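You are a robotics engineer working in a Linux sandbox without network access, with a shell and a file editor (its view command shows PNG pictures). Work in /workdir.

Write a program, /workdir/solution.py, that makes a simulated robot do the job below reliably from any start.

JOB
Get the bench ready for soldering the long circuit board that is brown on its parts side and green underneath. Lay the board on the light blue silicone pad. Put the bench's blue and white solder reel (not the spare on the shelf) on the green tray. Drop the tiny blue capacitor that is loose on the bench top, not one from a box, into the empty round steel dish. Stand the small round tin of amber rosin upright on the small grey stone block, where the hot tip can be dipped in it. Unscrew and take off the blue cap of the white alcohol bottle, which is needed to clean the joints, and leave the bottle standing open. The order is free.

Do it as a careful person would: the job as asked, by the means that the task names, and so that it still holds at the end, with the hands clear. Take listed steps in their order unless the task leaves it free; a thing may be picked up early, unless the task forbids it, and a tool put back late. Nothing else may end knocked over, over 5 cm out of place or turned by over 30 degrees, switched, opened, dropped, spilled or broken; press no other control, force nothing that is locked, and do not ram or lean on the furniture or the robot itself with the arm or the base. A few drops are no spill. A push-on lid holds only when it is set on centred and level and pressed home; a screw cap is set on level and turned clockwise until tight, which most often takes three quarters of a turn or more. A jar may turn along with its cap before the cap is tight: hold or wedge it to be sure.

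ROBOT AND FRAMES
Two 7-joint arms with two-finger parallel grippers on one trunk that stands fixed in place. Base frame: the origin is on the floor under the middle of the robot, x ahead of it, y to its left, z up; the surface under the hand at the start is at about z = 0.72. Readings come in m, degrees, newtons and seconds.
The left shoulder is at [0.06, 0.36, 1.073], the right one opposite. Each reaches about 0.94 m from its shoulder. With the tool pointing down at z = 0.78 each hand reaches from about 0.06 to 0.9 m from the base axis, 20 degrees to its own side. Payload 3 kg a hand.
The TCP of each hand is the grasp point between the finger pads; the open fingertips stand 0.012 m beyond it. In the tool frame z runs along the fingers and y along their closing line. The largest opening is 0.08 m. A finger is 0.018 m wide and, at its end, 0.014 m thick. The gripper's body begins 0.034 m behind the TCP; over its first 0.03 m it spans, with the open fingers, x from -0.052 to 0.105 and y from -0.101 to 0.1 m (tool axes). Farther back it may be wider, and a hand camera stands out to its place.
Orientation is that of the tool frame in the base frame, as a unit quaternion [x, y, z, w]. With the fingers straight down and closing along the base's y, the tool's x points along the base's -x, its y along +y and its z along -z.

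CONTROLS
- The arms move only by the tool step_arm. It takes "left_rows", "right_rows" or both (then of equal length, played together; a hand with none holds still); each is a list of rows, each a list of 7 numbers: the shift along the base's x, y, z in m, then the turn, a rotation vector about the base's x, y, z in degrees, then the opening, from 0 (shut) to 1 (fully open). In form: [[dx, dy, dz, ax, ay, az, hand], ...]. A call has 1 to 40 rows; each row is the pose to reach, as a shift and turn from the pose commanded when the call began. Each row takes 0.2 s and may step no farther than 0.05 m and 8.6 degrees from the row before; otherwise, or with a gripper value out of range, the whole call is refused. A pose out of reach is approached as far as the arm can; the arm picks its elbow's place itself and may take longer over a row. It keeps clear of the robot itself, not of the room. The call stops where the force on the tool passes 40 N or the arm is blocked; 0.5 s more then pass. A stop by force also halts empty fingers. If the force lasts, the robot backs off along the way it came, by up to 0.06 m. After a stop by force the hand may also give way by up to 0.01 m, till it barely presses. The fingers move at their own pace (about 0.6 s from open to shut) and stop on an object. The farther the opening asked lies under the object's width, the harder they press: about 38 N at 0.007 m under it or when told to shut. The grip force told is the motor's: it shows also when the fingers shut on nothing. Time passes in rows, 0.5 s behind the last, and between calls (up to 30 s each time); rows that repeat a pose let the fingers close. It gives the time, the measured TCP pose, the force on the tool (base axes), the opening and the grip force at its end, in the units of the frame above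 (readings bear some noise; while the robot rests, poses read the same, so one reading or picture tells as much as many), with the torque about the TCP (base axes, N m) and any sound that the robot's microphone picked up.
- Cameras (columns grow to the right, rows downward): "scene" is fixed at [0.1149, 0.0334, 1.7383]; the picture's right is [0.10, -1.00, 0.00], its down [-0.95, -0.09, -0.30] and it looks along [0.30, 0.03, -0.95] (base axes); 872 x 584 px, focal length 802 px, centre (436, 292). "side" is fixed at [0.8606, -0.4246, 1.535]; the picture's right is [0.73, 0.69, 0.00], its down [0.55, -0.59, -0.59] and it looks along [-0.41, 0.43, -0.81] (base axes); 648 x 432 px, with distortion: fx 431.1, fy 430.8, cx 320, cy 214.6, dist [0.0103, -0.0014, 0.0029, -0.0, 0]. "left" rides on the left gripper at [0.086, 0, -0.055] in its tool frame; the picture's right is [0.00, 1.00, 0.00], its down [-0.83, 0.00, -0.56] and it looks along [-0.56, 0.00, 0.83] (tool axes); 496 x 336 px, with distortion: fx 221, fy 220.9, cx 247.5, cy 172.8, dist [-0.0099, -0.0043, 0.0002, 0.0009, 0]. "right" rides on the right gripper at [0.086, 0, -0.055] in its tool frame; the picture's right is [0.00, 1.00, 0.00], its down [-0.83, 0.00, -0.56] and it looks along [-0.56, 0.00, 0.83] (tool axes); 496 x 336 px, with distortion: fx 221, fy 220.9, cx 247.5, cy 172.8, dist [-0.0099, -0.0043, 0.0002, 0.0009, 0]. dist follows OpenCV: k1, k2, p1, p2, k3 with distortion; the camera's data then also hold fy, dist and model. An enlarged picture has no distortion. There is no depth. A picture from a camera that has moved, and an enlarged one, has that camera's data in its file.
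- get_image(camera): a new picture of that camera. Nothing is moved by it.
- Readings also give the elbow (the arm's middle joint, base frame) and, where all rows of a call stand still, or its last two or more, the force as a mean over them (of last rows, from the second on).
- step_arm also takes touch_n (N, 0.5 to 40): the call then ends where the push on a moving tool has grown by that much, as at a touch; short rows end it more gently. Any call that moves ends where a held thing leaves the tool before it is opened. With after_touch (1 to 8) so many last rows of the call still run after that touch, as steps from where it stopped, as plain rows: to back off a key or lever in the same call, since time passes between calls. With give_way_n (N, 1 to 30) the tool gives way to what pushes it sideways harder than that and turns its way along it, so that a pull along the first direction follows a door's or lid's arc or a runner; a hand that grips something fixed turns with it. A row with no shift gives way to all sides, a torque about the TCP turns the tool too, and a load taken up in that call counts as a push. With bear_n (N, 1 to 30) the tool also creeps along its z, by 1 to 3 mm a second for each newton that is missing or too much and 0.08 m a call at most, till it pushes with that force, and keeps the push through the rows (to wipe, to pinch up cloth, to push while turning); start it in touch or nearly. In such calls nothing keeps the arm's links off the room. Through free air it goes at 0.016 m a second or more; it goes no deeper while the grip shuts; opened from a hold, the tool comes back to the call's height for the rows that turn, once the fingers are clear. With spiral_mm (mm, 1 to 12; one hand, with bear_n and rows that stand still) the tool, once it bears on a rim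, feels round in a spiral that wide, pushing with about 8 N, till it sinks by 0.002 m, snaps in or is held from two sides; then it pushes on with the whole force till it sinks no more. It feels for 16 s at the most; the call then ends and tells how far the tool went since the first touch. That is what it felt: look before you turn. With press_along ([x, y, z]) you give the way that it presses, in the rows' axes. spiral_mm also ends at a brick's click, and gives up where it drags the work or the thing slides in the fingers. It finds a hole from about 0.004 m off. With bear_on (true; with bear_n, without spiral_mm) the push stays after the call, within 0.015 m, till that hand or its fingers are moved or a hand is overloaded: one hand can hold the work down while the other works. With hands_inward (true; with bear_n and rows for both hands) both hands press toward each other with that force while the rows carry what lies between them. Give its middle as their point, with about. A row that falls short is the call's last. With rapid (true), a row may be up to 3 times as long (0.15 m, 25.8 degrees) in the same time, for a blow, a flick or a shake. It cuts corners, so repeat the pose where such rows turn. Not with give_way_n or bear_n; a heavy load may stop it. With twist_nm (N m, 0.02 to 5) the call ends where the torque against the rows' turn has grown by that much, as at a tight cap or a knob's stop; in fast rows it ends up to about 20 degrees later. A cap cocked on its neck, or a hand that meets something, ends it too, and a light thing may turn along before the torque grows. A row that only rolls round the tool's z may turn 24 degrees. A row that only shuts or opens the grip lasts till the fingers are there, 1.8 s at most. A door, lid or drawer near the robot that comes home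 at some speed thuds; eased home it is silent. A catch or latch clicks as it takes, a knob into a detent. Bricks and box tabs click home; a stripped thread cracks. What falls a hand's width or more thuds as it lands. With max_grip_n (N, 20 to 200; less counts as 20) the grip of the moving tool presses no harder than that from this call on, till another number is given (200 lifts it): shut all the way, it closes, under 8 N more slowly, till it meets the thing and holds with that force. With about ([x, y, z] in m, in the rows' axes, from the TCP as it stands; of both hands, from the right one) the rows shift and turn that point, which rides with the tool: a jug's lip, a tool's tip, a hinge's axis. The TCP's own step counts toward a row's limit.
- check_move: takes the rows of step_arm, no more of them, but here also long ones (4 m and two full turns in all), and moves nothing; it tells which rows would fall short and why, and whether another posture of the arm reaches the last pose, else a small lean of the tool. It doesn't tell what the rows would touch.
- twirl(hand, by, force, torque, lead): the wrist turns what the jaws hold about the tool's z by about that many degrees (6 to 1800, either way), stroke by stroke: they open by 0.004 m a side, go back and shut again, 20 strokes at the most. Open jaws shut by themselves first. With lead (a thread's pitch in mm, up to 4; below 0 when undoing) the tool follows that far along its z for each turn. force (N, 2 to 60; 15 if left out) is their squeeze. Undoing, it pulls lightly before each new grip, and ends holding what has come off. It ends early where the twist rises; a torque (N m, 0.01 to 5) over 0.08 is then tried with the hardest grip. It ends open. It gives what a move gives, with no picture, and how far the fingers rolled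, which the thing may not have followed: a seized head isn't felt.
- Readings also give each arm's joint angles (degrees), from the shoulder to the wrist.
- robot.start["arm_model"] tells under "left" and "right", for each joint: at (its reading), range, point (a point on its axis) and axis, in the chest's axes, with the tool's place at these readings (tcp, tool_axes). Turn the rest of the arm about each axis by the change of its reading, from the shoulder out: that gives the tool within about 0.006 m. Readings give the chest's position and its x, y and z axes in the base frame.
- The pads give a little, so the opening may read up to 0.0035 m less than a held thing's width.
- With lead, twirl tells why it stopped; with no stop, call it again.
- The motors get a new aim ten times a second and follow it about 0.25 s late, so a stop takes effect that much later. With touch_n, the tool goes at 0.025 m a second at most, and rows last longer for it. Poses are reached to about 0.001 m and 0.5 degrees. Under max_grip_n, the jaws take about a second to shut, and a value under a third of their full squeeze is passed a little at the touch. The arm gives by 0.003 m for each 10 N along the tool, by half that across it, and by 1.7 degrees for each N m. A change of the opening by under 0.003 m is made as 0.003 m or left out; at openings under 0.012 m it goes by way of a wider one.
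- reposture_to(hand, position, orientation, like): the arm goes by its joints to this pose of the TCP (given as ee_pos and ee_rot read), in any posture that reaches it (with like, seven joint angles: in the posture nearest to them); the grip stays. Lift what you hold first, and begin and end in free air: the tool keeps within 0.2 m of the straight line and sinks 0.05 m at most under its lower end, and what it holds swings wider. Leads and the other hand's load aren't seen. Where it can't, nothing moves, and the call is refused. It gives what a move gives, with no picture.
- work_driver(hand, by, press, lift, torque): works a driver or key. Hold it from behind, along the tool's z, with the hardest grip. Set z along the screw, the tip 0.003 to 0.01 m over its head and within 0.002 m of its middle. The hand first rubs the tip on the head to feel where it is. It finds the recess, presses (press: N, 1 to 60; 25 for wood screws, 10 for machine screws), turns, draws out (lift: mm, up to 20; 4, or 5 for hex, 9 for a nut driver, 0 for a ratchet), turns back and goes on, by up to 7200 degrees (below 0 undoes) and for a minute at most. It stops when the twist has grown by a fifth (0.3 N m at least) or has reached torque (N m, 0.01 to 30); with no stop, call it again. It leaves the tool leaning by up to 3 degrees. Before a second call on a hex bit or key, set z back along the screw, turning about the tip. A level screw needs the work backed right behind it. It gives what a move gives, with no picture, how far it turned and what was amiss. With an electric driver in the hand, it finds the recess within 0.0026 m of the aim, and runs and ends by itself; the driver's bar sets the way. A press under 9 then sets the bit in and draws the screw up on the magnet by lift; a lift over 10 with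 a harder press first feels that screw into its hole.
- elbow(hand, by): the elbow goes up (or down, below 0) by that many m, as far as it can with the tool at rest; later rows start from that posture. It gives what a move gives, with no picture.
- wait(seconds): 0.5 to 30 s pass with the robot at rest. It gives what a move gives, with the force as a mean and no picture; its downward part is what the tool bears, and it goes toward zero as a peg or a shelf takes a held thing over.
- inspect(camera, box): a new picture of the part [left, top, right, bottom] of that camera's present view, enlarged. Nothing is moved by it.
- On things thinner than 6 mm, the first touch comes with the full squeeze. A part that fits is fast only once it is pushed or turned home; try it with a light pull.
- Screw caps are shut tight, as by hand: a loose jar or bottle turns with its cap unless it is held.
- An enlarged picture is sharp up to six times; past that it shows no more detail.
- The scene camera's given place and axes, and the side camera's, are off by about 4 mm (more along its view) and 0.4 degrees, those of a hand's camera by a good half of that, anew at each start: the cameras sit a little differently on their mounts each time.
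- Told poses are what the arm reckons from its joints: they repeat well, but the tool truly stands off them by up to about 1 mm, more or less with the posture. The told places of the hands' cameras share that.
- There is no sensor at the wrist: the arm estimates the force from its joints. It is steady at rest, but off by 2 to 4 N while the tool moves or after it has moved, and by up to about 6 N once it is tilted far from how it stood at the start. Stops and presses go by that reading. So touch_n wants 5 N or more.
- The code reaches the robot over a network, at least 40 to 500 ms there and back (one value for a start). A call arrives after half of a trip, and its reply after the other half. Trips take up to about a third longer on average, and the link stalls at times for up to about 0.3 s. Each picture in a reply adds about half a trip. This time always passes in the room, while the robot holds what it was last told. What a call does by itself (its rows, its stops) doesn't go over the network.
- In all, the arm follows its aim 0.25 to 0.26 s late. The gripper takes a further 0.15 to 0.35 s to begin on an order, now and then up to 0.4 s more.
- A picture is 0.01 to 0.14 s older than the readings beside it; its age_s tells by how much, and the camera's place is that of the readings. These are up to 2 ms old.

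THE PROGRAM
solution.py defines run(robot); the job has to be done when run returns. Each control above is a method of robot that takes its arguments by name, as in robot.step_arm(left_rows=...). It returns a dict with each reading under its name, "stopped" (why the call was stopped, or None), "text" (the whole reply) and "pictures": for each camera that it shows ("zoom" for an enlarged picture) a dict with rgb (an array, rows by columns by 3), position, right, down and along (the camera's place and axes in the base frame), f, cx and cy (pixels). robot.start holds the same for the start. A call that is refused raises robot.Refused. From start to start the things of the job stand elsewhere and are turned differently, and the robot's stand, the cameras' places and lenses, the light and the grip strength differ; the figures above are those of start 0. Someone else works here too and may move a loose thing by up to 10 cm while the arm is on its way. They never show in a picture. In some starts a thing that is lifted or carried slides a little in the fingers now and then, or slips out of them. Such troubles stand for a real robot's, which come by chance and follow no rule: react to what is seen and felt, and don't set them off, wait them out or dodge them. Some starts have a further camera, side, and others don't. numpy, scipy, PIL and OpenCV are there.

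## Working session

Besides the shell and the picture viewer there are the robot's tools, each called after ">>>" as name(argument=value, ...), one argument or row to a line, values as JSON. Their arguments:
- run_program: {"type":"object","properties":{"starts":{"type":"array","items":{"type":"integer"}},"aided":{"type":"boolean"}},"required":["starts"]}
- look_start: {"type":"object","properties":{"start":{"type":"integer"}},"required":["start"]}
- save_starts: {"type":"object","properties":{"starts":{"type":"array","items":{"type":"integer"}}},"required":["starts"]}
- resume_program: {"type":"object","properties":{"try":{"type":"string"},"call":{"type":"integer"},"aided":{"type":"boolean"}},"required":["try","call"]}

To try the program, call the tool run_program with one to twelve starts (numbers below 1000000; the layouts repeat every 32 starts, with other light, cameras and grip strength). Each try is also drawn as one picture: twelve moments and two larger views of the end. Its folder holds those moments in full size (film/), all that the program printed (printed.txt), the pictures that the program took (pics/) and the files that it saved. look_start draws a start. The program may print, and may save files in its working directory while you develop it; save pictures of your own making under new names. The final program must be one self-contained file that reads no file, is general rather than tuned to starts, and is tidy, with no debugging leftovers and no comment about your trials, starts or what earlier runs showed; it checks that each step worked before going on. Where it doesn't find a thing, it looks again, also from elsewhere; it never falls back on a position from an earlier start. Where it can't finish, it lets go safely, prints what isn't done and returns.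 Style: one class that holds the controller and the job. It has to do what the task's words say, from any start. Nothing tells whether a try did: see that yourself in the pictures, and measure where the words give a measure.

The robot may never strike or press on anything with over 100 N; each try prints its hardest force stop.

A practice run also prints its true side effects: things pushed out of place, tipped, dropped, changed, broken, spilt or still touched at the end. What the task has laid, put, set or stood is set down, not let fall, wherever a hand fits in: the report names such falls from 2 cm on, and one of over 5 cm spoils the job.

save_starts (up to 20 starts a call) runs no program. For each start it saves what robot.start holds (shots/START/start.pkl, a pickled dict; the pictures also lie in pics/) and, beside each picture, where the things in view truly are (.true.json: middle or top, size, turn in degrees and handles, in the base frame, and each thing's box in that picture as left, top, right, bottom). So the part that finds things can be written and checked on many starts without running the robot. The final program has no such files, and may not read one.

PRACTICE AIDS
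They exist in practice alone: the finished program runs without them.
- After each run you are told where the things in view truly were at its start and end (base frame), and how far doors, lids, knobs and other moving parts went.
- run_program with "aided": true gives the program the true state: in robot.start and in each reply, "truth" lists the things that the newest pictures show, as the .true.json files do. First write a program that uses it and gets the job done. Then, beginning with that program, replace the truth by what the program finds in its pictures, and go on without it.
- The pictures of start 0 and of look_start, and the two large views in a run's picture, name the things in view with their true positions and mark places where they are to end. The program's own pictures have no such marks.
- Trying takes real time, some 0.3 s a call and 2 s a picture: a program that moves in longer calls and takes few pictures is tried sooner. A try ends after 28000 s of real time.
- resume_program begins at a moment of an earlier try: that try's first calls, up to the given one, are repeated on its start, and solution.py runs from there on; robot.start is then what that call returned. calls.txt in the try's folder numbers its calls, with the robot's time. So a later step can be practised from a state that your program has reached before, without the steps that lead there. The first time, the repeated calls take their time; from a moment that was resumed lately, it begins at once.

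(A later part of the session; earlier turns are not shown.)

```bash
cd /workdir; sh dev/build.sh; wc dev/job.py; cat dev/p1_head.py dev/p2_ctrl.py
```

```text
 1207  7420 64919 dev/job.py
"""Gets the bench ready for soldering: four things are put in place and the alcohol bottle is opened.

Lengths are in metres and angles in degrees. A tool pose is the array [x, y, z, heading, tilt]: the heading
is the way the hand's camera looks, and the tilt raises the camera's side from fingers-down to level.
A thing is known by its middle (xy), its turn (yaw) and the height of its foot over the bench.
"""
from copy import copy
from itertools import product
from types import SimpleNamespace

import cv2
import numpy as np
from scipy import ndimage
from scipy.optimize import least_squares
from scipy.spatial.transform import Rotation

SIDES = {"left": 1, "right": -1}
OTHER = {"left": "right", "right": "left"}
FULL_OPENING = 0.08
CAMERA_PLACE = np.array([0.086, 0.0, -0.055])
CAMERA_AXES = np.array([[0.0, 1.0, 0.0], [-0.827, 0.0, -0.562], [-0.562, 0.0, 0.827]])

BENCH = 0.72
CRUISE = 1.0
HOVER = 0.085
LIFT = 0.027
CLEARANCE = 0.013
HEADINGS = np.arange(-180.0, 180.0, 15.0)
ATTEMPTS = 8
HANDOVER_MARK = -14.0

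# The middle and the half sizes of the part of the bench that the hands reach.
MIDDLE = (0.62, 0.0)
WORKSPACE = (MIDDLE, (0.38, 0.58))

# Poses of the left hand, mirrored for the right one: out of the way, and for looking over the bench.
PARK = (0.33, 0.60, 1.10, 0, 0)
STATIONS = [(0.60, 0.29, 1.14, -90, 0), (0.72, 0.24, 1.14, 0, 5), (0.48, 0.12, 1.12, 0, 20), (0.54, 0.28, 1.14, 75, 5)]

# Half sizes (one number for a round thing) and heights.
SHAPES = {
    "reel": ((0.0225,), 0.020),
    "tray": ((0.083, 0.062), 0.015),
    "tin": ((0.020,), 0.024),
    "block": ((0.020, 0.018), 0.014),
    "capacitor": ((0.005,), 0.0115),
    "dish": ((0.040,), 0.033),
    "board": ((0.088, 0.025), 0.016),
    "pad": ((0.045, 0.031), 0.008),
    "bottle": ((0.026,), 0.125),
    "cap": ((0.015,), 0.014),
}

# How thick the walls of the hollow things are.
WALLS = {"dish": 0.005, "tray": 0.010}

# For each thing to carry: where it goes, how high it rests there, how far off the middle it may be, and
# where it is held (ahead of the goal, to its left, over it) so that the camera sees the goal past it.
GOALS = {
    "board": SimpleNamespace(name="pad", rest=0.008, leeway=0.018, lookouts=[(0, 0.095, 0.03), (0, -0.095, 0.03)]),
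    "reel": SimpleNamespace(name="tray", rest=0.002, leeway=0.028, lookouts=[(0.015, 0, 0.04)]),
    "tin": SimpleNamespace(name="block", rest=0.014, leeway=0.007,
                           lookouts=[(0.052, 0, 0.014), (0.03, 0.05, 0.014), (0.03, -0.05, 0.014), (0.01, 0, 0.045)]),
    "capacitor": SimpleNamespace(name="dish", rest=0.005, leeway=0.030, lookouts=[(0.015, 0, 0.044)]),
}

# How far over a thing's foot the fingertips end, how much higher they may be stopped and still hold it,
# and the openings before the grip and at the release.
GRIPS = {
    "reel": SimpleNamespace(tips=0.002, slack=0.006, before=0.060, after=0.058),
    "tin": SimpleNamespace(tips=0.004, slack=0.007, before=0.055, after=0.052),
    "capacitor": SimpleNamespace(tips=0.002, slack=0.003, before=0.024, after=0.018),
    "board": SimpleNamespace(tips=0.0, slack=0.0025, before=0.062, after=0.060),
    "cap": SimpleNamespace(tips=0.0, slack=0.003, before=0.046, after=0.042),
}

# The bottle is held from the side while the other hand, leaning away from the holder, turns the cap.
CAP_SEAT = 0.111
CAP_ALONG = -0.0035
HOLD_HEIGHT = 0.065
HOLD_TILT = 85.0
STAND_OFF = 0.06
TURN_TILT = 30.0
HALF_STROKE = 40.0

# A colour is one or more boxes in three tones, given by their ends: red over blue, green over both, and
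# brightness. The tones are logarithms, in a picture that is balanced so that the bench has WOOD's colour.
WOOD = np.array([130, 102, 78])
COLOURS = {
    "wood": [(0.30, 0.75, -0.07, 0.10, -0.75, 0.6)],
    "green": [(-1.3, -0.2, 0.22, 1.0, -1.0, 0.3)],
    "light blue": [(-0.46, -0.11, -0.01, 0.14, -0.25, 0.9)],
    "brown": [(0.8, 2.3, -0.12, 0.42, -0.6, 0.6), (0.08, 0.9, -0.12, 0.03, 0.2, 0.9)],
    "label": [(-1.0, 0.14, -0.1, 0.5, -0.15, 0.9)],
    "cyan": [(-1.2, -0.15, 0.08, 0.6, -0.3, 0.9)],
    "steel": [(-0.1, 0.33, -0.08, 0.09, -1.6, 0.9)],
    "amber": [(0.55, 1.1, -0.02, 0.14, 0.2, 0.9), (0.66, 1.1, 0.0, 0.14, -0.15, 0.9), (0.2, 0.7, -0.02, 0.1, 0.35, 0.9)],
    "grey": [(-0.1, 0.22, -0.07, 0.07, -0.6, 0.28)],
    "navy": [(-1.6, -0.12, -0.3, 0.04, -1.5, 0.3)],
    "silver": [(-0.6, 0.18, -0.14, 0.07, -0.5, 0.9)],
    "blue": [(-1.3, -0.45, -0.14, 0.1, -0.3, 0.7)],
    "white": [(-0.14, 0.22, -0.08, 0.08, -0.15, 0.9)],
}

# The looks of each thing from above. A look has the height of the face, its edges, and bands (colour, from,
# to, the share of that colour which rules the thing out, the share which fits it fully). Edges and bands are
# placed by their distance outside the thing's outline. The capacitor's second look is that of it lying.
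LOOKS = {
    "reel": [(0.020, [0, -0.0135], [("label", -1, -0.015, 1, 0), ("label", -0.012, -0.002, 0, 1),
                                    ("label", 0.001, 0.008, 1, 0)])],
    "tray": [(0.015, [0], [("green", -1, -0.003, 0, 1), ("green", 0.004, 0.016, 1, 0)])],
    "tin": [(0.0235, [0, -0.0025], [("amber", -1, -0.005, 0, 0.8), ("amber", 0, 0.006, 1, 0.1)])],
    "block": [(0.014, [0], [("grey", -1, -0.002, 0, 1), ("wood", 0.003, 0.012, 0, 0.9)])],
    "capacitor": [(0.0115, [0], [("silver", -1, -0.0015, 0, 1), ("navy", -0.001, 0.002, -0.05, 0.1),
                                 ("navy", 0.007, 0.014, 0.12, 0.03), ("ground", 0.005, 0.014, 0.1, 0.75)]),
                  (0.0055, [0.0005], [("navy or silver", -1, -0.0005, 0, 0.9), ("navy", -1, -0.0015, 0.05, 0.45),
                                      ("navy", 0.007, 0.014, 0.12, 0.03), ("ground", 0.005, 0.014, 0.1, 0.75)])],
    "dish": [(0.033, [0], [("steel", -1, -0.002, 0, 0.9), ("wood", 0.002, 0.012, 0, 0.9)])],
    "board": [(0.003, [0], [("brown", -1, -0.001, 0, 0.8), ("brown", 0.002, 0.012, 1, 0)])],
    "pad": [(0.008, [0], [("light blue", -0.005, -0.001, 0, 0.3), ("light blue or brown", -1, -0.002, 0, 0.8),
                          ("light blue", 0.003, 0.012, 1, 0)])],
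    "bottle": [(0.097, [0], [("white", -0.01, -0.001, 0, 0.9), ("white", 0.002, 0.01, 1, 0.3)])],
    "cap": [(0.014, [0], [("blue", -1, -0.001, 0, 1), ("blue", 0.002, 0.008, 1, 0)])],
}


def axes(poses):
    """The tool's rotation matrices at these poses."""
    poses = np.asarray(poses, float)
    angles = (poses[..., 3:] + [0, 180]).reshape(-1, 2)
    return Rotation.from_euler("ZY", angles, degrees=True).as_matrix().reshape(poses.shape[:-1] + (3, 3))


def posed(xy, z, heading, tilt):
    xy = np.asarray(xy, float)
    return np.stack(np.broadcast_arrays(xy[..., 0], xy[..., 1], z, heading, tilt), -1)


def mirrored(pose, arm):
    return np.array(pose, float) * [1, SIDES[arm], 1, SIDES[arm], 1]


def raised(poses, by):
    return poses + np.array([0, 0, by, 0, 0])


def at_height(poses, z):
    return raised(poses * [1, 1, 0, 1, 1], z)


def backed(poses, by):
    """The poses drawn back along the fingers."""
    out = np.array(poses, float)
    out[..., :3] -= by * axes(poses)[..., 2]
    return out


def squeezed(name):
    """An opening that holds a thing with the full force, yet keeps the fingers from dragging it if it slips."""
    return 2 * SHAPES[name][0][-1] - 0.01


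def grasp_pose(name, xy, foot, heading, tilt, along):
    """Where the tool stands to hold a thing `along` from its middle. A tilted tool holds it far out between
    the pads, which adds to the reach."""
    lean = np.radians(tilt)
    height = BENCH + foot + GRIPS[name].tips + 0.009 * np.sin(lean) + 0.012 * np.cos(lean)
    return posed(xy + (along + 0.01 * np.sin(lean)) * direction(heading), height, heading, tilt)


def legs(start, waypoints, pace):
    """Poses along straight legs through the waypoints, one for each row."""
    poses = [start]
    for waypoint in waypoints:
        change = waypoint - poses[-1]
        count = max(np.linalg.norm(change[:3]) / pace, np.linalg.norm(change[3:]) / 7.5, 1)
        poses.extend(np.linspace(poses[-1], waypoint, int(np.ceil(count)) + 1)[1:])
    return np.array(poses[1:])


def detours(start, end):
    """Ways of three straight legs between two poses: bent to either side, and turning early, evenly or late."""
    asides = (0, 0.03, -0.03, 0.07, -0.07, 0.12, -0.12, 0.19, -0.19)
    across = np.append(direction(bearing(end - start) + 90), [0, 0, 0])
    ways = []
    for first, second, turned in product(asides, asides, ((0.2, 0.8), (0, 1), (1, 1), (0, 0))):
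        shares = np.array([[0] * 5, [0.2, 0.2, 0.2, turned[0], 1], [0.8, 0.8, 0.8, turned[1], 1], [1] * 5])
        corners = start + shares * (end - start) + np.outer([0, first, second, 0], across)
        ways.append([np.interp(np.arange(49), [0, 14, 34, 48], column) for column in corners.T])
    return np.swapaxes(ways, 1, 2)


def thinned(way):
    """As few poses of a way as its rows need."""
    kept = [way[0]]
    for pose, following in zip(way[1:], way[2:]):
        if np.linalg.norm(following[:3] - kept[-1][:3]) > 0.03 or abs(following[3] - kept[-1][3]) > 7.5:
            kept.append(pose)
    return kept + [way[-1]]


def carried(poses, points):
    """Level points, given as ahead of the tool and to its left, for each of the poses."""
    ahead, left = direction(poses[..., None, 3]), direction(poses[..., None, 3] + 90)
    return poses[..., None, :2] + points[:, :1] * ahead + points[:, 1:2] * left


def underside(points):
    """The lowest of the points over each square centimetre."""
    points = points[np.argsort(points[:, 2])]
    return points[np.unique(np.round(points[:, :2], 2), axis=0, return_index=True)[1]]


def direction(angle):
    return np.stack([np.cos(np.radians(angle)), np.sin(np.radians(angle))], -1)


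def bearing(way):
    return np.degrees(np.arctan2(way[1], way[0]))


def wrapped(angle, period=360.0):
    return (angle + period / 2) % period - period / 2


def box_points(low, high, step=0.012):
    """Points on the faces of a box."""
    lines = [np.linspace(a, b, int(np.ceil((b - a) / step)) + 1) for a, b in zip(low, high)]
    points = np.stack(np.meshgrid(*lines), -1).reshape(-1, 3)
    return points[((points == low) | (points == high)).any(1)]


def face_point(name, thing):
    return np.append(thing.xy, BENCH + thing.foot + LOOKS[name][0][0])


def outline_distance(name, thing, xy):
    """Signed level distance from the outline of a thing."""
    half = np.array(SHAPES[name][0])
    offset = xy - thing.xy
    if len(half) == 1:
        return np.linalg.norm(offset, axis=-1) - half[0]
    over = np.abs(offset @ direction([thing.yaw, thing.yaw + 90]).T) - half
    return np.linalg.norm(np.maximum(over, 0), axis=-1) + np.minimum(over.max(-1), 0)


def solid_distance(name, thing, xy):
    """Signed level distance from a thing or, if it is hollow, from its wall."""
    distance = outline_distance(name, thing, xy)
    return np.maximum(distance, -distance - WALLS.get(name, 1.0))


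def outline_points(name, margin=0.0):
    """Points round a thing, in its own axes."""
    half = np.array(SHAPES[name][0]) + margin
    if len(half) == 1:
        return half * direction(HEADINGS)
    corners = half * np.array([[1, 1], [-1, 1], [-1, -1], [1, -1]])
    return np.linspace(corners, np.roll(corners, 1, 0), 12, endpoint=False).reshape(-1, 2)


def level_grid(centre, half, cell):
    """A level grid of square cells; its rows run along x and its columns along y."""
    count = np.ceil(np.broadcast_to(half, 2) / cell).astype(int)
    return SimpleNamespace(origin=np.asarray(centre) - count * cell, cell=cell, shape=tuple(2 * count + 1))


def cell_centres(grid):
    return grid.origin + grid.cell * np.moveaxis(np.indices(grid.shape), 0, -1)


def signed_distance(mask, grid):
    """A function that gives the distance of level points from the marked cells, below zero within them."""
    distance = grid.cell * (ndimage.distance_transform_edt(~mask) - ndimage.distance_transform_edt(mask))
    return lambda xy: ndimage.map_coordinates(
        distance, np.moveaxis((xy - grid.origin) / grid.cell, -1, 0), order=1, mode="nearest")


def as_view(camera, picture):
    """A picture with its geometry and a mask of the pixels that count."""
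    lens = np.array([[picture["f"], 0, picture["cx"] - 0.5], [0, picture["f"], picture["cy"] - 0.5], [0, 0, 1]])
    return SimpleNamespace(
        camera=camera, rgb=picture["rgb"], clear=np.ones(picture["rgb"].shape[:2], np.uint8), lens=lens,
        place=np.array(picture["position"]), axes=np.array([picture[way] for way in ("right", "down", "along")]))


def colour_share(picture, colour):
    """How far, from 0 to 1, each pixel of a balanced picture has the colour."""
    red, green, blue = np.moveaxis(picture, -1, 0)
    tones = (red - blue, green - (red + blue) / 2, np.maximum(np.maximum(red, green), blue))
    share = 0
    for box in (box for part in colour.split(" or ") for box in COLOURS[part]):
        inside = 1
        for tone, low, high, softness in zip(tones, box[::2], box[1::2], (0.12, 0.05, 0.2)):
            inside = np.minimum(inside, 0.5 + np.minimum(tone - low, high - tone) / softness)
        share = np.maximum(share, inside)
    return share


def edge_field(picture, faint):
    """Edges as vectors at twice the angle of their normal, of length 1 where the slope is far over `faint`."""
    by_x, by_y = (cv2.Sobel(picture, -1, *order, scale=1 / 8) for order in ((0, 1), (1, 0)))
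    xx, yy, xy = ((a * b) @ np.full(3, 1 / 3, np.float32) for a, b in ((by_x, by_x), (by_y, by_y), (by_x, by_y)))
    strength = xx + yy + faint ** 2
    return [(xx - yy) / strength, 2 * xy / strength]


def correlated(layer, kernel):
    return cv2.filter2D(layer, -1, kernel.astype(np.float32), borderType=cv2.BORDER_CONSTANT)


class BenchJob:
    """The controller of both arms and the job that they do."""

    def __init__(self, robot):
        self.robot = robot
        self.reading = robot.start
        self.chain = {arm: self.read_chain(arm) for arm in SIDES}
        self.command = {arm: (self.position(arm), self.rotation(arm)) for arm in SIDES}
        self.opening = {arm: self.width(arm) for arm in SIDES}
        self.cameras = robot.start["pictures"]
        self.mount = {camera: np.zeros(6) for camera in self.cameras}
        self.balance = {camera: self.wood_balance([as_view(camera, picture)])
                        for camera, picture in self.cameras.items() if camera not in SIDES}
        self.things = {}
        self.clutter = []
        self.bare = self.inland = None
        self.load = None
        self.failed = []
        self.missed = []
        self.surveys = 0
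        self.uncapped = False

    # ---- Readings ----

    def position(self, arm):
        return np.array(self.reading[arm + "_ee_pos"])

    def rotation(self, arm):
        return Rotation.from_quat(self.reading[arm + "_ee_rot"]).as_matrix()

    def pose(self, arm, near=0.0):
        """The measured pose, with the heading counted within half a turn of `near`."""
        frame = self.rotation(arm)
        heading = bearing([frame[1, 1], -frame[0, 1]])
        return np.array([*self.position(arm), near + wrapped(heading - near), bearing([-frame[2, 2], frame[2, 0]])])

    def joints(self, arm):
        return np.radians(self.reading[arm + "_joint angles"])

    def width(self, arm):
        return self.reading[arm + "_gripper_width"]

    def holds(self, arm, name):
        return -0.005 < self.width(arm) - 2 * SHAPES[name][0][-1] < 0.004 and self.reading[arm + "_finger_force"] > 8

    def loaded(self):
        """Whether the thing that was picked up is still between the fingers, once they have come to rest."""
        if self.load and not self.holds(self.load.arm, self.load.name):
            self.reading = self.robot.wait(seconds=1.0)
            if self.width(self.load.arm) < squeezed(self.load.name) + 0.003:
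                self.load = None
        return self.load is not None

    # ---- Kinematics ----

    def read_chain(self, arm):
        model = self.robot.start["arm_model"][arm]
        chest = np.array(self.robot.start["chest position"])
        axis = np.array(model["axis"])
        axis /= np.linalg.norm(axis, axis=1, keepdims=True)
        limits = np.radians(model["range"])
        limits[3, 0] = np.radians(27)  # The arm is fully stretched here.
        return SimpleNamespace(
            at=np.radians(model["at"]), limits=limits, point=model["point"] + chest, axis=axis,
            cross=np.array([np.cross(np.eye(3), a) for a in axis]), tcp=model["tcp"] + chest,
            frame=Rotation.from_matrix(np.transpose(model["tool_axes"])).as_matrix())

    def forward(self, arm, joints):
        """For rows of joint angles: the TCP, the tool's axes, and each joint's point and axis."""
        chain = self.chain[arm]
        turn, shift = np.tile(np.eye(3), (len(joints), 1, 1)), np.zeros((len(joints), 3))
        points, hinges = [], []
        for i, cross in enumerate(chain.cross):
            points.append(turn @ chain.point[i] + shift)
            hinges.append(turn @ chain.axis[i])
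            angle = (joints[:, i] - chain.at[i])[:, None, None]
            turn = turn @ (np.eye(3) + np.sin(angle) * cross + (1 - np.cos(angle)) * (cross @ cross))
            shift = points[-1] - turn @ chain.point[i]
        return turn @ chain.tcp + shift, turn @ chain.frame, np.stack(points, 1), np.stack(hinges, 1)

    def inverse(self, arm, poses, joints):
        """Joint angles for the poses, from the given ones on and without rolling the upper arm, and the ease
        of each: the degrees left to the nearest joint limit, or minus the millimetres by which it misses."""
        low, high = self.chain[arm].limits.T
        frames = axes(poses)
        for _ in range(40):
            tcp, frame, points, hinges = self.forward(arm, joints)
            twist = Rotation.from_matrix(frames @ frame.swapaxes(1, 2)).as_rotvec()
            error = np.hstack([poses[:, :3] - tcp, 0.25 * twist])
            effects = np.concatenate([np.cross(hinges, tcp[:, None] - points), 0.25 * hinges], 2)
            effects[:, 2] = 0
            normal = effects.swapaxes(1, 2) @ effects + 1e-4 * np.eye(6)
            step = (effects @ np.linalg.solve(normal, error[..., None]))[..., 0]
            joints = np.clip(joints + step / np.maximum(1, np.abs(step).max(1, keepdims=True) / 0.4), low, high)
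        missed = 1000 * np.linalg.norm(error, axis=1)
        spare = np.degrees(np.minimum(joints - low, high - joints).min(1))
        spare = np.minimum(spare, 60 + 2 * poses[:, 4] - np.degrees(np.abs(joints[:, 4])))  # No flipped wrist.
        return joints, np.where(missed < 1, spare, -missed)

    def postures(self, arm, poses):
        """The easiest elbow-up posture for each pose, and its ease."""
        chain = self.chain[arm]
        seeds = np.radians([[0, 25, 0, 115, roll, 60, spin] for roll in (-70, 0, 70) for spin in (-150, -45, 60)])
        wrist = backed(poses, 0.2)[:, :2] - chain.point[0, :2]
        joints = np.tile(seeds, (len(poses), 1))
        joints[:, 0] = np.repeat(np.arctan2(wrist[:, 1], wrist[:, 0]) * chain.axis[0, 2], len(seeds))
        joints, ease = self.inverse(arm, np.repeat(poses, len(seeds), 0), joints)
        best = ease.reshape(len(poses), -1).argmax(1) + len(seeds) * np.arange(len(poses))
        return joints[best], ease[best]

    def descents(self, arm, poses, stand_off):
        """For poses at the bench that are come to from above: the postures there and aloft, and their ease."""
        low, ease = self.postures(arm, poses)
        aloft, ease_aloft = self.inverse(arm, at_height(backed(poses, stand_off), CRUISE), low)
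        return low, aloft, np.minimum(ease, ease_aloft)

    def heading_change(self, arm, start, end):
        """How far, and which way round, the heading turns between two postures."""
        frames = self.forward(arm, np.linspace(start, end, 12))[1]
        heading = np.unwrap(np.arctan2(-frames[:, 0, 1], frames[:, 1, 1]))
        return np.degrees(heading[-1] - heading[0])

    def spin(self, arm, turns):
        """The changes of the joint angles that turn the heading by so much with the last joint alone."""
        chain = self.chain[arm]
        return np.outer(np.radians(turns), np.eye(7)[6]) * -np.sign(chain.axis[6] @ chain.frame[:, 2])

    # ---- Free space ----

    @staticmethod
    def hand_points(poses, opening):
        """Points on the fingers, the gripper's body, its camera and the wrist at each pose."""
        half = opening / 2
        finger = np.vstack([box_points([-0.009, half - 0.004, -0.006], [0.009, half + 0.014, 0.012], 0.006),
                            box_points([-0.011, half + 0.010, -0.034], [0.011, half + 0.027, -0.018])])
        wrist = [[*(0.045 * way), z] for way in direction(HEADINGS) for z in np.arange(-0.107, -0.26, -0.025)]
        points = np.vstack([
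            finger, finger * [1, -1, 1], wrist,
            box_points([-0.020, -0.103, -0.112], [0.020, 0.103, -0.034], 0.016),
            box_points([-0.053, -0.016, -0.081], [-0.028, 0.016, -0.045]),
            box_points([0.030, -0.005, -0.090], [0.077, 0.005, -0.070], 0.02),
            box_points([0.077, -0.013, -0.081], [0.110, 0.013, -0.048]),
            box_points([-0.036, -0.090, -0.150], [0.036, 0.090, -0.110], 0.025)])
        return poses[..., None, :3] + points @ axes(poses).swapaxes(-1, -2)

    @staticmethod
    def load_points(name, poses, along):
        """Points round the foot of a thing that is held at each of these poses, which share one tilt."""
        tool = grasp_pose(name, np.zeros(2), 0, 0, poses[..., 4].mean(), along)
        xy = carried(poses, outline_points(name) - tool[:2])
        return posed(xy, poses[..., None, 2] - tool[2] + BENCH, 0, 0)[..., :3]

    def arm_balls(self, arm, joints):
        """Centres of balls of 0.055 m radius that cover the wrist, the forearm and the elbow."""
        tcp, frame, points, hinges = self.forward(arm, joints)
        wrist, forearm, across = points[:, 4], points[:, 3] - points[:, 4], SIDES[arm] * hinges[:, 5]
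        balls = [wrist + share * forearm for share in (0, 0.4, 0.6, 0.8, 1)]
        balls += [wrist - 0.08 * across, wrist + 0.2 * forearm - 0.07 * across]
        return np.stack(balls + [tcp - back * frame[..., 2] for back in (0.16, 0.24)], 1)

    def arm_gap(self, joints):
        """For rows of joint angles of both arms: how far each arm stays from the other arm and its hand."""
        least = 1.0
        for arm in SIDES:
            tcp, frame = self.forward(arm, joints[arm])[:2]
            ends = np.array([[0, 0.1, -0.07], [0, -0.1, -0.07], [0, 0.08, -0.13], [0, -0.08, -0.13], [0.1, 0, -0.065]])
            hand = tcp[:, None] + ends @ frame.swapaxes(1, 2)
            others = self.arm_balls(OTHER[arm], joints[OTHER[arm]])[:, None]
            for own, thickness in ((self.arm_balls(arm, joints[arm]), 0.15), (hand, 0.085)):
                least = np.minimum(least, np.linalg.norm(own[:, :, None] - others, axis=-1).min((1, 2)) - thickness)
        return least

    def obstacles(self, xy, skip):
        """For the things, the clutter and the robot's own stand: how far beside it each level point is, its
        height, and how sure that height is."""
        found = [(solid_distance(name, thing, xy), thing.foot + SHAPES[name][1], 1.0)
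                 for name, thing in self.things.items() if name in WALLS or name not in skip]
        return found + [(distance(xy), top, 0.3) for distance, top in self.clutter] + [(xy[..., 0] - 0.18, 0.04, 1.0)]

    def gap(self, points, skip=()):
        """The least distance of each set of points from the obstacles."""
        height = points[..., 2] - BENCH
        least = np.ones(points.shape[:-2])
        for beside, top, sureness in self.obstacles(points[..., :2], skip):
            over = height - top
            distance = np.hypot(np.maximum(beside, 0), np.maximum(over, 0))
            least = np.minimum(least, (distance + sureness * np.minimum(np.maximum(beside, over), 0)).min(-1))
        return least

    # ---- Motion ----

    def resync(self, arm):
        self.command[arm] = (self.position(arm), self.rotation(arm))

    def play(self, arm, places, frames, **guard):
        """Plays a row for each place and orientation of the tool; False if the tool did not get through."""
        for first in range(0, len(places), 20):
            part = slice(first, first + 20)
            place, frame = self.command[arm]
            turns = Rotation.from_matrix(frames[part] @ frame.T).as_rotvec(degrees=True)
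            rows = np.hstack([places[part] - place, turns])
            lead = int(max(np.linalg.norm(rows[0, :3]) / 0.049, np.linalg.norm(rows[0, 3:]) / 8.4))
            rows = np.vstack([np.linspace(0, rows[0], lead + 2)[1:-1], rows, rows[-1:]])
            hand = np.full((len(rows), 1), min(1.0, self.opening[arm] / FULL_OPENING))
            self.reading = self.robot.step_arm(**{arm + "_rows": np.hstack([rows, hand]).tolist()}, **guard)
            place, frame = self.command[arm] = places[part][-1], frames[part][-1]
            arrived = (not self.reading["stopped"] and np.linalg.norm(self.position(arm) - place) < 0.01
                       and Rotation.from_matrix(self.rotation(arm) @ frame.T).magnitude() < np.radians(5))
            if not arrived or "out of reach" in self.reading["text"]:
                self.resync(arm)
            if not arrived:
                return False
        return True

    def move(self, arm, *waypoints, pace=0.03, **guard):
        """Takes the tool straight through the waypoints, by `pace` at most in a row."""
        poses = legs(self.pose(arm, waypoints[0][3]), waypoints, pace)
        return self.play(arm, poses[:, :3], axes(poses), **guard)

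    def creep(self, arm, *waypoints):
        """A slow move that ends at a touch."""
        return self.move(arm, *waypoints, pace=0.01, touch_n=10)

    def feel_down(self, arm, pose, past=0.0):
        """Lowers the tool gently to `past` below the pose, or to a touch. Tells how far over the pose it ends."""
        for _ in range(3):
            before = self.position(arm)[2]
            if self.move(arm, raised(pose, -past), pace=0.002, touch_n=5):
                break
            if self.position(arm)[2] < pose[2] + 0.0015 or self.position(arm)[2] > before - 0.0007:
                break
        return self.position(arm)[2] - pose[2]

    def grip(self, arm, opening):
        self.opening[arm] = opening
        row = [0, 0, 0, 0, 0, 0, opening / FULL_OPENING]
        for _ in range(3):
            self.reading = self.robot.step_arm(**{arm + "_rows": [row] * 3})
            if not self.reading["stopped"]:
                break
            self.resync(arm)

    def rise(self, arm):
        """Lifts the hand over everything on the bench."""
        if self.position(arm)[2] < CRUISE - 0.03:
            self.move(arm, at_height(self.pose(arm), CRUISE), pace=0.04)

    def sweep(self, arm, joints):
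        """Takes the hand the way it goes when all joints turn evenly, if that keeps clear of the other arm."""
        way = np.linspace(self.joints(arm), joints, 600)
        if self.arm_gap({arm: way[60::20], OTHER[arm]: self.joints(OTHER[arm])[None]}).min() < 0:
            return False
        places, frames = self.forward(arm, way)[:2]
        places[:, 2] = np.maximum(places[:, 2], min(places[0, 2], places[-1, 2]))
        turns = np.degrees(Rotation.from_matrix(frames[1:] @ frames[:-1].swapaxes(1, 2)).magnitude())
        rows = np.cumsum(np.maximum(np.linalg.norm(np.diff(places, axis=0), axis=1) / 0.03, turns / 7))
        keep = np.append(np.searchsorted(rows, np.arange(1, rows[-1])), -1)
        return self.play(arm, places[keep], frames[keep])

    def swing(self, arm, pose, joints=None):
        """Takes the empty hand to a pose high over the bench; False unless the arm ends in the posture meant."""
        self.rise(arm)
        if joints is None:
            joints = self.postures(arm, pose[None])[0][0]
        try:
            self.reading = self.robot.reposture_to(
                hand=arm, position=pose[:3].tolist(), like=np.degrees(joints).tolist(),
                orientation=Rotation.from_matrix(axes(pose)).as_quat().tolist())
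            self.resync(arm)
            arrived = not self.reading["stopped"]
        except self.robot.Refused:
            arrived = self.sweep(arm, joints)
        balls = self.arm_balls(arm, np.array([joints, self.joints(arm)]))
        return arrived and np.abs(balls[0] - balls[1]).max() < 0.12 and abs(joints[6] - self.joints(arm)[6]) < 1.5

    def parked(self, arm):
        return np.linalg.norm(self.position(arm) - mirrored(PARK, arm)[:3]) < 0.03

    def park(self, arm):
        if not self.parked(arm):
            self.swing(arm, mirrored(PARK, arm))
        return self.parked(arm)

    def approach(self, arm, pose, joints):
        """Brings the empty hand down to a pose from above, slowly from the height of the tallest thing on."""
        careful = at_height(pose, max(pose[2], BENCH + 0.135))
        return (self.swing(arm, at_height(pose, CRUISE), joints) and self.move(arm, careful) and self.undisturbed()
                and (careful[2] == pose[2] or self.creep(arm, pose)))
```

```bash
cd /workdir; cat dev/p4_job.py
```

```text
    # ---- Carrying ----

    @staticmethod
    def mark(gap, ease):
        """0 for a pose with plenty of free space and ease, and the lower the less it has of either."""
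        return (np.interp(gap, [-0.02, 0, 0.005, 0.012, 0.03], [-20, -4, -1.2, -0.3, 0])
                + np.interp(ease, [-12, -8, 0, 10, 20, 35, 50], [-99, -8, -4, -1.8, -0.8, -0.2, 0]))

    def rate(self, arm, poses, opening, skip, load=None):
        """For poses at the bench: the postures there and aloft, and a mark for each."""
        low, aloft, ease = self.descents(arm, poses, HOVER)
        stages = np.stack([poses, raised(poses, 0.025), backed(poses, HOVER)], 1)
        gaps = [self.gap(self.hand_points(stages, opening), skip).min(1), self.gap(self.arm_balls(arm, low)) - 0.05]
        if load is not None:
            gaps.append(self.gap(load, skip) + 0.003)
        return low, aloft, self.mark(np.min(gaps, 0), ease)

    def grudge(self, name, arm, headings, field):
        """How much speaks against these headings of an arm because attempts like them have failed."""
        return sum(0.2 + 0.6 * (np.abs(wrapped(headings - getattr(plan, field))) < 25)
                   for plan in self.failed if (plan.name, plan.arm) == (name, arm))

    def plan_carry(self, name):
        """Chooses the arm, the tilt and the headings for taking a thing and for setting it down."""
        goal, grip = GOALS[name], GRIPS[name]
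        thing, support = self.things[name], self.things[goal.name]
        holds, picks, places, skew = [(tilt, 0) for tilt in (0, 15, 25, 35, 42, 50)], HEADINGS, HEADINGS, 0
        if name == "board":
            holds = [(0, along) for along in (0, 0.02, -0.02, 0.04, -0.04, 0.06, -0.06)]
            picks, places = thing.yaw + np.array([0.0, 180.0]), support.yaw + HEADINGS
            skew = np.abs(wrapped(HEADINGS, 180)) / 40
        elif name == "reel":
            picks = thing.yaw + HEADINGS[np.abs(wrapped(HEADINGS, 180)) <= 30]  # The fingers pass beside the wire.
        best = None
        for (tilt, along), arm in product(holds, SIDES):
            awkward = tilt / 40 + 30 * abs(along)
            stretch = np.linalg.norm(thing.xy - self.chain[arm].point[0, :2])
            if best and best.mark > -awkward - 0.1 or stretch > 0.82 + tilt / 350 + abs(along):
                continue
            pick = grasp_pose(name, thing.xy, thing.foot, picks, tilt, along)
            place = grasp_pose(name, support.xy, goal.rest, places, tilt, along)
            both = [name, goal.name]
            pick_joints, aloft, pick_mark = self.rate(arm, pick, grip.before, both if thing.foot else [name])
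            place_joints, _, place_mark = self.rate(arm, place, grip.after, both, self.load_points(name, place, along))
            pick_mark -= self.grudge(name, arm, picks, "pick")
            place_mark -= self.grudge(name, arm, places, "place") + skew
            twists = np.abs(pick_joints[:, 6:] - place_joints[:, 6])
            twists *= 0.25 + twists * tilt / 150
            marks = pick_mark[:, None] + np.maximum(place_mark - twists, HANDOVER_MARK) - awkward
            i, j = np.unravel_index(marks.argmax(), marks.shape)
            if marks[i, j] > (best.mark if best else -25):
                turn = self.heading_change(arm, pick_joints[i], place_joints[j])
                best = SimpleNamespace(name=name, arm=arm, tilt=tilt, along=along, pick=picks[i], place=picks[i] + turn,
                                       joints=aloft[i], mark=marks[i, j], handover=place_mark[j] < HANDOVER_MARK)
        return best

    def pick_pose(self, plan):
        thing = self.things[plan.name]
        heading = plan.pick + (wrapped(thing.yaw - plan.pick, 180) if plan.name == "board" else 0)
        return grasp_pose(plan.name, thing.xy, thing.foot, heading, plan.tilt, plan.along)

    def rest_pose(self, xy, foot, heading):
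        """Where the tool stands when the held thing rests at a place."""
        return grasp_pose(self.load.name, xy, foot + self.load.higher, heading, self.load.tilt, self.load.along)

    def pick(self, plan):
        """Takes a thing up, after a look from above and another just before the fingers go round it."""
        name, arm, grip = plan.name, plan.arm, GRIPS[plan.name]
        self.opening[arm] = grip.before
        if not (self.park(OTHER[arm]) and self.approach(arm, backed(self.pick_pose(plan), HOVER), plan.joints)
                and self.confirm(arm, name)):
            return False
        pose = self.pick_pose(plan)
        if not (self.creep(arm, raised(pose, 0.03)) and self.confirm(arm, name, adopt=False)):
            return False
        on_wood = name == "board" and not self.things[name].foot
        over, higher = self.feel_down(arm, pose, past=0.003 * on_wood), 0.0
        if over > grip.slack or not self.undisturbed():
            return False
        if on_wood:
            self.move(arm, raised(pose, over - 0.0025))  # The board is so thin that the fingertips must stay on the wood.
        elif over > 0.0015:
            higher = over + 0.002
            self.move(arm, raised(pose, higher))
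        self.grip(arm, squeezed(name))
        if not self.holds(arm, name):
            self.grip(arm, grip.before)
            return False
        self.load = SimpleNamespace(name=name, arm=arm, tilt=plan.tilt, along=plan.along, heading=pose[3], higher=higher)
        return self.move(arm, raised(pose, LIFT), pace=0.008) and self.loaded()

    def lowest_heights(self, ways):
        """How low the tool may pass each pose of the ways with its load. Near their ends, where it has no
        choice, it goes closer to what is tall."""
        load = self.load
        origin = np.array([[0, 0, 0, 0, load.tilt]])
        foot = self.load_points(load.name, origin, load.along)[0]
        points = underside(np.vstack([self.hand_points(origin, self.width(load.arm))[0], foot]))
        grid = level_grid(WORKSPACE[0], np.add(WORKSPACE[1], 0.1), 0.003)
        margins = 0.003 * np.arange(6)[:, None, None]
        relief = np.max([top * (beside < margins) for beside, top, _ in self.obstacles(cell_centres(grid), [load.name])], 0)
        from_ends = np.linalg.norm((ways[:, :, None] - ways[:, None, [0, -1]]) * [1, 1, 0, 0.002, 0], axis=-1).min(-1)
        cells = (carried(ways, points[:, :2]) - grid.origin) / grid.cell
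        index = np.broadcast_arrays(from_ends[..., None] / 0.015, cells[..., 0], cells[..., 1])
        tops = ndimage.map_coordinates(relief, index, order=0, mode="nearest")
        sag = 0.3 * abs(load.along)
        return BENCH + np.maximum((tops - points[:, 2]).max(-1) + CLEARANCE + sag, LIFT - foot[0, 2])

    def way_to(self, end):
        """Poses along a short, low way for the held thing that keeps over bare wood where it can."""
        arm = self.load.arm
        start = self.pose(arm, self.load.heading)
        ways = detours(start, end)
        steps = np.linalg.norm(np.gradient(ways, axis=1) * [1, 1, 0, 0.003, 0], axis=-1)
        gone = np.cumsum(steps, 1)
        heights = self.lowest_heights(ways)
        heights[:, [0, -1]] = np.maximum(heights[:, [0, -1]], [start[2], end[2]])
        ramps = 2 * np.maximum(np.abs(gone[:, :, None] - gone[:, None]) - 0.02, 0)
        ways[..., 2] = (heights[:, None] - ramps).max(-1)
        foot = self.load_points(self.load.name, ways, self.load.along)
        risk = (((foot[..., 0, 2] - BENCH) / LIFT) ** 2 + 2 * (self.bare(foot[..., :2]) < 0.003).any(-1)
                + np.interp(self.inland(foot[..., :2].mean(-2)), [-0.01, 0.01, 0.06], [40, 8, 0]))
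        for way in ways[np.argsort((risk * steps).sum(1))[:60]]:
            joints, ease = self.inverse(arm, way[::4], self.joints(arm) + self.spin(arm, way[::4, 3] - start[3]))
            room = self.gap(self.arm_balls(arm, joints), [self.load.name])
            if ease.min() >= min(2, ease[0], ease[-1]) and room.min() >= min(0.06, room[0], room[-1]):
                return way
        return at_height(np.array([start, end]), BENCH + 0.18)

    def haul(self, end):
        """Takes the held thing to a pose, the last bit slowly if room is short; False if it does not get there."""
        arm, way = self.load.arm, thinned(self.way_to(end))
        arrived = self.move(arm, *way) and (way[-1][2] < end[2] + 0.002 or self.creep(arm, end))
        self.load.heading = end[3]
        return self.loaded() and arrived

    def set_down(self, pose, deepest):
        """Lowers the held thing till it rests and lets go. It stays in the hand if it meets something well over
        the pose, or sinks farther under it than `deepest`."""
        arm, name = self.load.arm, self.load.name
        rests = (self.creep(arm, raised(pose, CLEARANCE)) and -deepest < self.feel_down(arm, pose, past=0.006) < 0.016
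                 and self.loaded())
        if rests:
            if not GRIPS[name].tips:
                self.move(arm, raised(self.pose(arm), 0.0012))  # Or the fingertips would drag on what lies under them.
            self.grip(arm, GRIPS[name].after)
            self.load = None
        self.move(arm, raised(pose, 0.04), pace=0.015)
        return rests

    def over_goal(self, heading):
        """The pose in which the held thing is just clear of its goal."""
        goal = GOALS[self.load.name]
        return self.rest_pose(self.things[goal.name].xy, SHAPES[goal.name][1] + CLEARANCE, heading)

    def check_goal(self, heading):
        """Whether the goal is still in its place, seen from the best lookout. Where none is safe for the held
        thing, this is left to the touch and to the look afterwards."""
        load, goal = self.load, GOALS[self.load.name]
        rest, offsets = self.rest_pose(self.things[goal.name].xy, goal.rest, heading), np.array(goal.lookouts)
        poses = np.vstack([self.over_goal(heading), posed(carried(rest, offsets), rest[2] + offsets[:, 2], *rest[3:])])
        foot = self.load_points(load.name, poses, load.along)
        marks = self.rate(load.arm, poses, self.width(load.arm), [load.name], foot)[2]
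        marks -= 30 * poses[:, 2] + 4 * np.linalg.norm(poses[:, :3] - self.position(load.arm), axis=1)
        marks -= 0.4 * (self.bare(foot[..., :2]).min(1) < 0) + 4 * (self.inland(foot[..., :2].mean(1)) < 0.02)
        if marks[1:].max() < marks[0] - 2.5:
            return True
        return (self.haul(poses[1 + marks[1:].argmax()])
                and self.confirm(load.arm, goal.name, within=min(goal.leeway, 0.015), adopt=False))

    def carry(self, plan):
        """One attempt to bring a thing to its goal; True if it is seen there afterwards. What this arm cannot
        bring there, it leaves in the middle of the bench for the other one."""
        name, arm, goal = plan.name, plan.arm, GOALS[plan.name]
        if not self.pick(plan):
            return False
        if plan.handover:
            self.put_aside(near=MIDDLE)
            return False
        if not (self.check_goal(plan.place) and self.haul(self.over_goal(plan.place))):
            return False
        xy = self.things[goal.name].xy
        pose = self.rest_pose(xy, goal.rest, plan.place)
        if not self.set_down(pose, deepest=0.008):
            return False
        self.things[name] = SimpleNamespace(xy=xy, yaw=plan.place, foot=goal.rest)
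        self.move(arm, backed(pose, HOVER))
        return self.confirm(arm, name, within=goal.leeway)

    def free_spots(self, near):
        """Poses at which the held thing would rest on bare wood near a place, the best first."""
        load = self.load
        start = self.pose(load.arm, load.heading)
        spots = cell_centres(level_grid(near, 0.25, 0.025)).reshape(-1, 1, 2)
        poses = self.rest_pose(spots, 0.0, start[3] + np.arange(-90, 91, 45)).reshape(-1, 5)
        foot = self.load_points(load.name, poses, load.along)
        room = np.minimum(self.bare(foot[..., :2]).min(1), self.gap(foot, [load.name]))
        joints, ease = self.inverse(load.arm, poses, np.tile(self.joints(load.arm), (len(poses), 1)))
        gap = np.minimum(self.gap(self.hand_points(poses, GRIPS[load.name].before), [load.name]),
                         self.arm_gap({load.arm: joints, OTHER[load.arm]: self.joints(OTHER[load.arm])[None]}))
        marks = self.mark(np.minimum(gap, room - 0.008), ease) + 20 * np.minimum(self.inland(poses[:, :2]), 0.07)
        marks -= 3 * np.linalg.norm(poses[:, :2] - near, axis=1)
        return poses[np.argsort(0.5 * np.abs(joints - self.joints(load.arm)).max(1) - marks)]

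    def put_aside(self, near=None):
        """Sets down whatever is held: on bare wood close by or, failing that, gently where the hand is."""
        if self.loaded():
            for pose in self.free_spots(near or self.position(self.load.arm)[:2])[:30:10]:
                if self.loaded() and self.haul(raised(pose, LIFT)):
                    self.set_down(pose, deepest=0.0045)
        if self.loaded():
            self.creep(self.load.arm, at_height(self.pose(self.load.arm), BENCH + 0.01))
            self.grip(self.load.arm, GRIPS[self.load.name].after)
        self.load = None

    # ---- The bottle ----

    def hold_pose(self, heading):
        return posed(self.things["cap"].xy + 0.003 * direction(heading), BENCH + HOLD_HEIGHT, heading, HOLD_TILT)

    def cap_pose(self, heading):
        return grasp_pose("cap", self.things["cap"].xy, CAP_SEAT, heading, TURN_TILT, CAP_ALONG)

    def waiting_pose(self, heading):
        """Where the hand with the cap waits while the other one leaves the bottle."""
        return posed(self.things["cap"].xy + 0.08 * direction(heading), BENCH + 0.16, heading, TURN_TILT)

    def plan_opening(self):
        """Chooses the hand that holds the bottle and the side that it comes from, so that both arms have room
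        while they come, work and leave."""
        best = None
        hold, skip = self.hold_pose(HEADINGS), ["bottle", "cap"]
        stages = np.stack([backed(hold, by) for by in (0, STAND_OFF / 2, STAND_OFF)], 1)
        room = self.gap(self.hand_points(stages, FULL_OPENING), skip).min(1)
        for holder, turner in OTHER.items():
            parked = {arm: self.postures(arm, mirrored(PARK, arm)[None])[0] for arm in SIDES}
            holding, holder_aloft, holder_ease = self.descents(holder, hold, STAND_OFF)
            behind, behind_ease = self.inverse(holder, backed(hold, STAND_OFF), holding)
            turning, turner_aloft, turner_ease = self.descents(turner, self.cap_pose(HEADINGS + 180), HOVER)
            waiting, waiting_ease = self.inverse(turner, self.waiting_pose(HEADINGS + 180), turning)
            balls = np.hstack([self.arm_balls(holder, joints) for joints in (holding, behind)])
            eases = [holder_ease, behind_ease, turner_ease, waiting_ease]
            gaps = [room, self.gap(balls, skip) - 0.048, balls[..., 2].min(1) - BENCH - 0.05]
            meetings = [(behind, turner_aloft), (holding, waiting), (holder_aloft, waiting)]
            for stroke in (-HALF_STROKE, HALF_STROKE):
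                joints, ease = self.inverse(turner, self.cap_pose(HEADINGS + 180 + stroke), turning)
                eases.append(np.minimum(ease, 90 - np.degrees(np.abs(joints - turning).max(1))))
                meetings.append((holding, joints))
            for share in (0.15, 0.3, 0.5):
                meetings.append((holder_aloft + share * (parked[holder] - holder_aloft), waiting))
                meetings.append((behind, turner_aloft + share * (parked[turner] - turner_aloft)))
            apart = np.min([self.arm_gap({holder: one, turner: other}) for one, other in meetings], 0)
            marks = (self.mark(np.min(gaps, 0), np.min(eases, 0)) - self.grudge("cap", holder, HEADINGS, "pick")
                     + np.interp(apart, [-0.04, 0, 0.03, 0.06], [-20, -4, -1, 0]))
            i = marks.argmax()
            if marks[i] > (best.mark if best else -15):
                best = SimpleNamespace(name="cap", arm=holder, pick=HEADINGS[i], joints=holder_aloft[i],
                                       turner_joints=turner_aloft[i], mark=marks[i])
        return best

    def turn(self, arm, heading, lift=0.0):
        """Swings the hand round the cap's axis to a heading, or as near as the arm gets, and tells that heading."""
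        way = np.sign(heading - self.pose(arm, heading)[3])
        self.move(arm, raised(self.cap_pose(heading), lift))
        if "out of reach" in self.reading["text"]:
            heading = self.pose(arm, heading)[3] - 8 * way
            self.move(arm, raised(self.cap_pose(heading), lift))
        return heading

    def unscrew(self, arm, middle):
        """Turns the cap stroke by stroke until a light pull takes it off."""
        first, last = middle - HALF_STROKE, middle + HALF_STROKE
        pose = self.cap_pose(middle)
        round_cap = self.creep(arm, raised(pose, 0.022)) and self.feel_down(arm, pose) < GRIPS["cap"].slack
        for _ in range(14 * round_cap):
            first = self.turn(arm, first)
            self.grip(arm, squeezed("cap"))
            if not self.holds(arm, "cap"):
                break
            last = self.turn(arm, last, lift=0.0008)
            pose, height = self.cap_pose(last), self.position(arm)[2]
            self.move(arm, raised(pose, 0.005), pace=0.002)
            follows = self.position(arm)[2] - height > 0.003
            if follows and self.move(arm, raised(pose, 0.025), pace=0.003, touch_n=8):
                self.load = SimpleNamespace(name="cap", arm=arm, tilt=TURN_TILT, along=CAP_ALONG, heading=middle, higher=0)
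                self.uncapped = True
                return True
            self.move(arm, pose)
            self.grip(arm, GRIPS["cap"].after)
        self.grip(arm, GRIPS["cap"].before)
        self.move(arm, raised(self.pose(arm), 0.025))
        return False

    def open_bottle(self, plan):
        """One attempt to take the cap off; True if it came off and the holder has left the bottle."""
        holder, turner, facing = plan.arm, OTHER[plan.arm], plan.pick + 180
        behind = backed(self.hold_pose(plan.pick), STAND_OFF)
        self.opening[holder] = FULL_OPENING
        if not (self.park(turner) and self.approach(holder, raised(behind, 0.13), plan.joints)
                and self.confirm(holder, "cap", adopt=False) and self.creep(holder, behind)):
            return False
        self.opening[turner] = GRIPS["cap"].before
        if not (self.approach(turner, backed(self.cap_pose(facing), HOVER), plan.turner_joints)
                and self.confirm(turner, "cap")):
            self.park(turner)
            return False
        hold = self.hold_pose(plan.pick)
        if self.creep(holder, backed(hold, 0.045), hold):
            self.grip(holder, squeezed("bottle"))
        off = self.holds(holder, "bottle") and self.confirm(turner, "cap") and self.unscrew(turner, facing)
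        self.move(turner, self.waiting_pose(facing), pace=0.02)
        self.grip(holder, FULL_OPENING)
        self.move(holder, backed(hold, STAND_OFF), pace=0.012)
        return self.park(holder) and off

    # ---- The job ----

    def placed(self, name):
        thing, support = self.things.get(name), self.things.get(GOALS[name].name)
        return bool(thing and support and thing.foot and np.linalg.norm(thing.xy - support.xy) < GOALS[name].leeway)

    def capped(self):
        return "cap" in self.things and self.things["cap"].foot > 0

    def undone(self):
        steps = [f"the {name} is not seen at the {goal.name}" for name, goal in GOALS.items() if not self.placed(name)]
        if self.capped() or not self.uncapped or "bottle" not in self.things:
            steps.append("the bottle is not seen standing open")
        return steps

    def next_plan(self):
        """The easiest step that is left and not given up. The bottle is opened last, so that it cannot be spilt."""
        worth = [name for name in GRIPS if sum(plan.name == name for plan in self.failed) < ATTEMPTS]
        plans = [self.plan_carry(name) for name, goal in GOALS.items()
                 if name in worth and name in self.things and goal.name in self.things and not self.placed(name)]
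        best = max(filter(None, plans), key=lambda plan: plan.mark, default=None)
        return best or (self.plan_opening() if "cap" in worth and self.capped() else None)

    def work(self):
        """Takes step after step until none is left or one fails. Tells whether there was any to take."""
        busy = False
        while plan := self.next_plan():
            busy = True
            self.failed.append(plan)
            worked = self.open_bottle(plan) if plan.name == "cap" else self.carry(plan)
            self.put_aside()
            if worked:
                self.failed.pop()
            if not worked or plan.name == "cap":
                break
        return busy

    def run(self):
        """Looks and works by turns, until a look shows the job done or a few looks show nothing more to try."""
        idle = 0
        while idle < 3:
            try:
                self.put_aside()
                self.survey()
                if not self.undone():
                    break
                idle += not self.work()
            except self.robot.Refused as refusal:
                print("A call was refused:", refusal)
                idle += 1
        for arm in 2 * list(SIDES):
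            self.park(arm)
        print("Not done: " + "; ".join(self.undone()) if self.undone() else "The bench is ready.")


def run(robot):
    BenchJob(robot).run()
```

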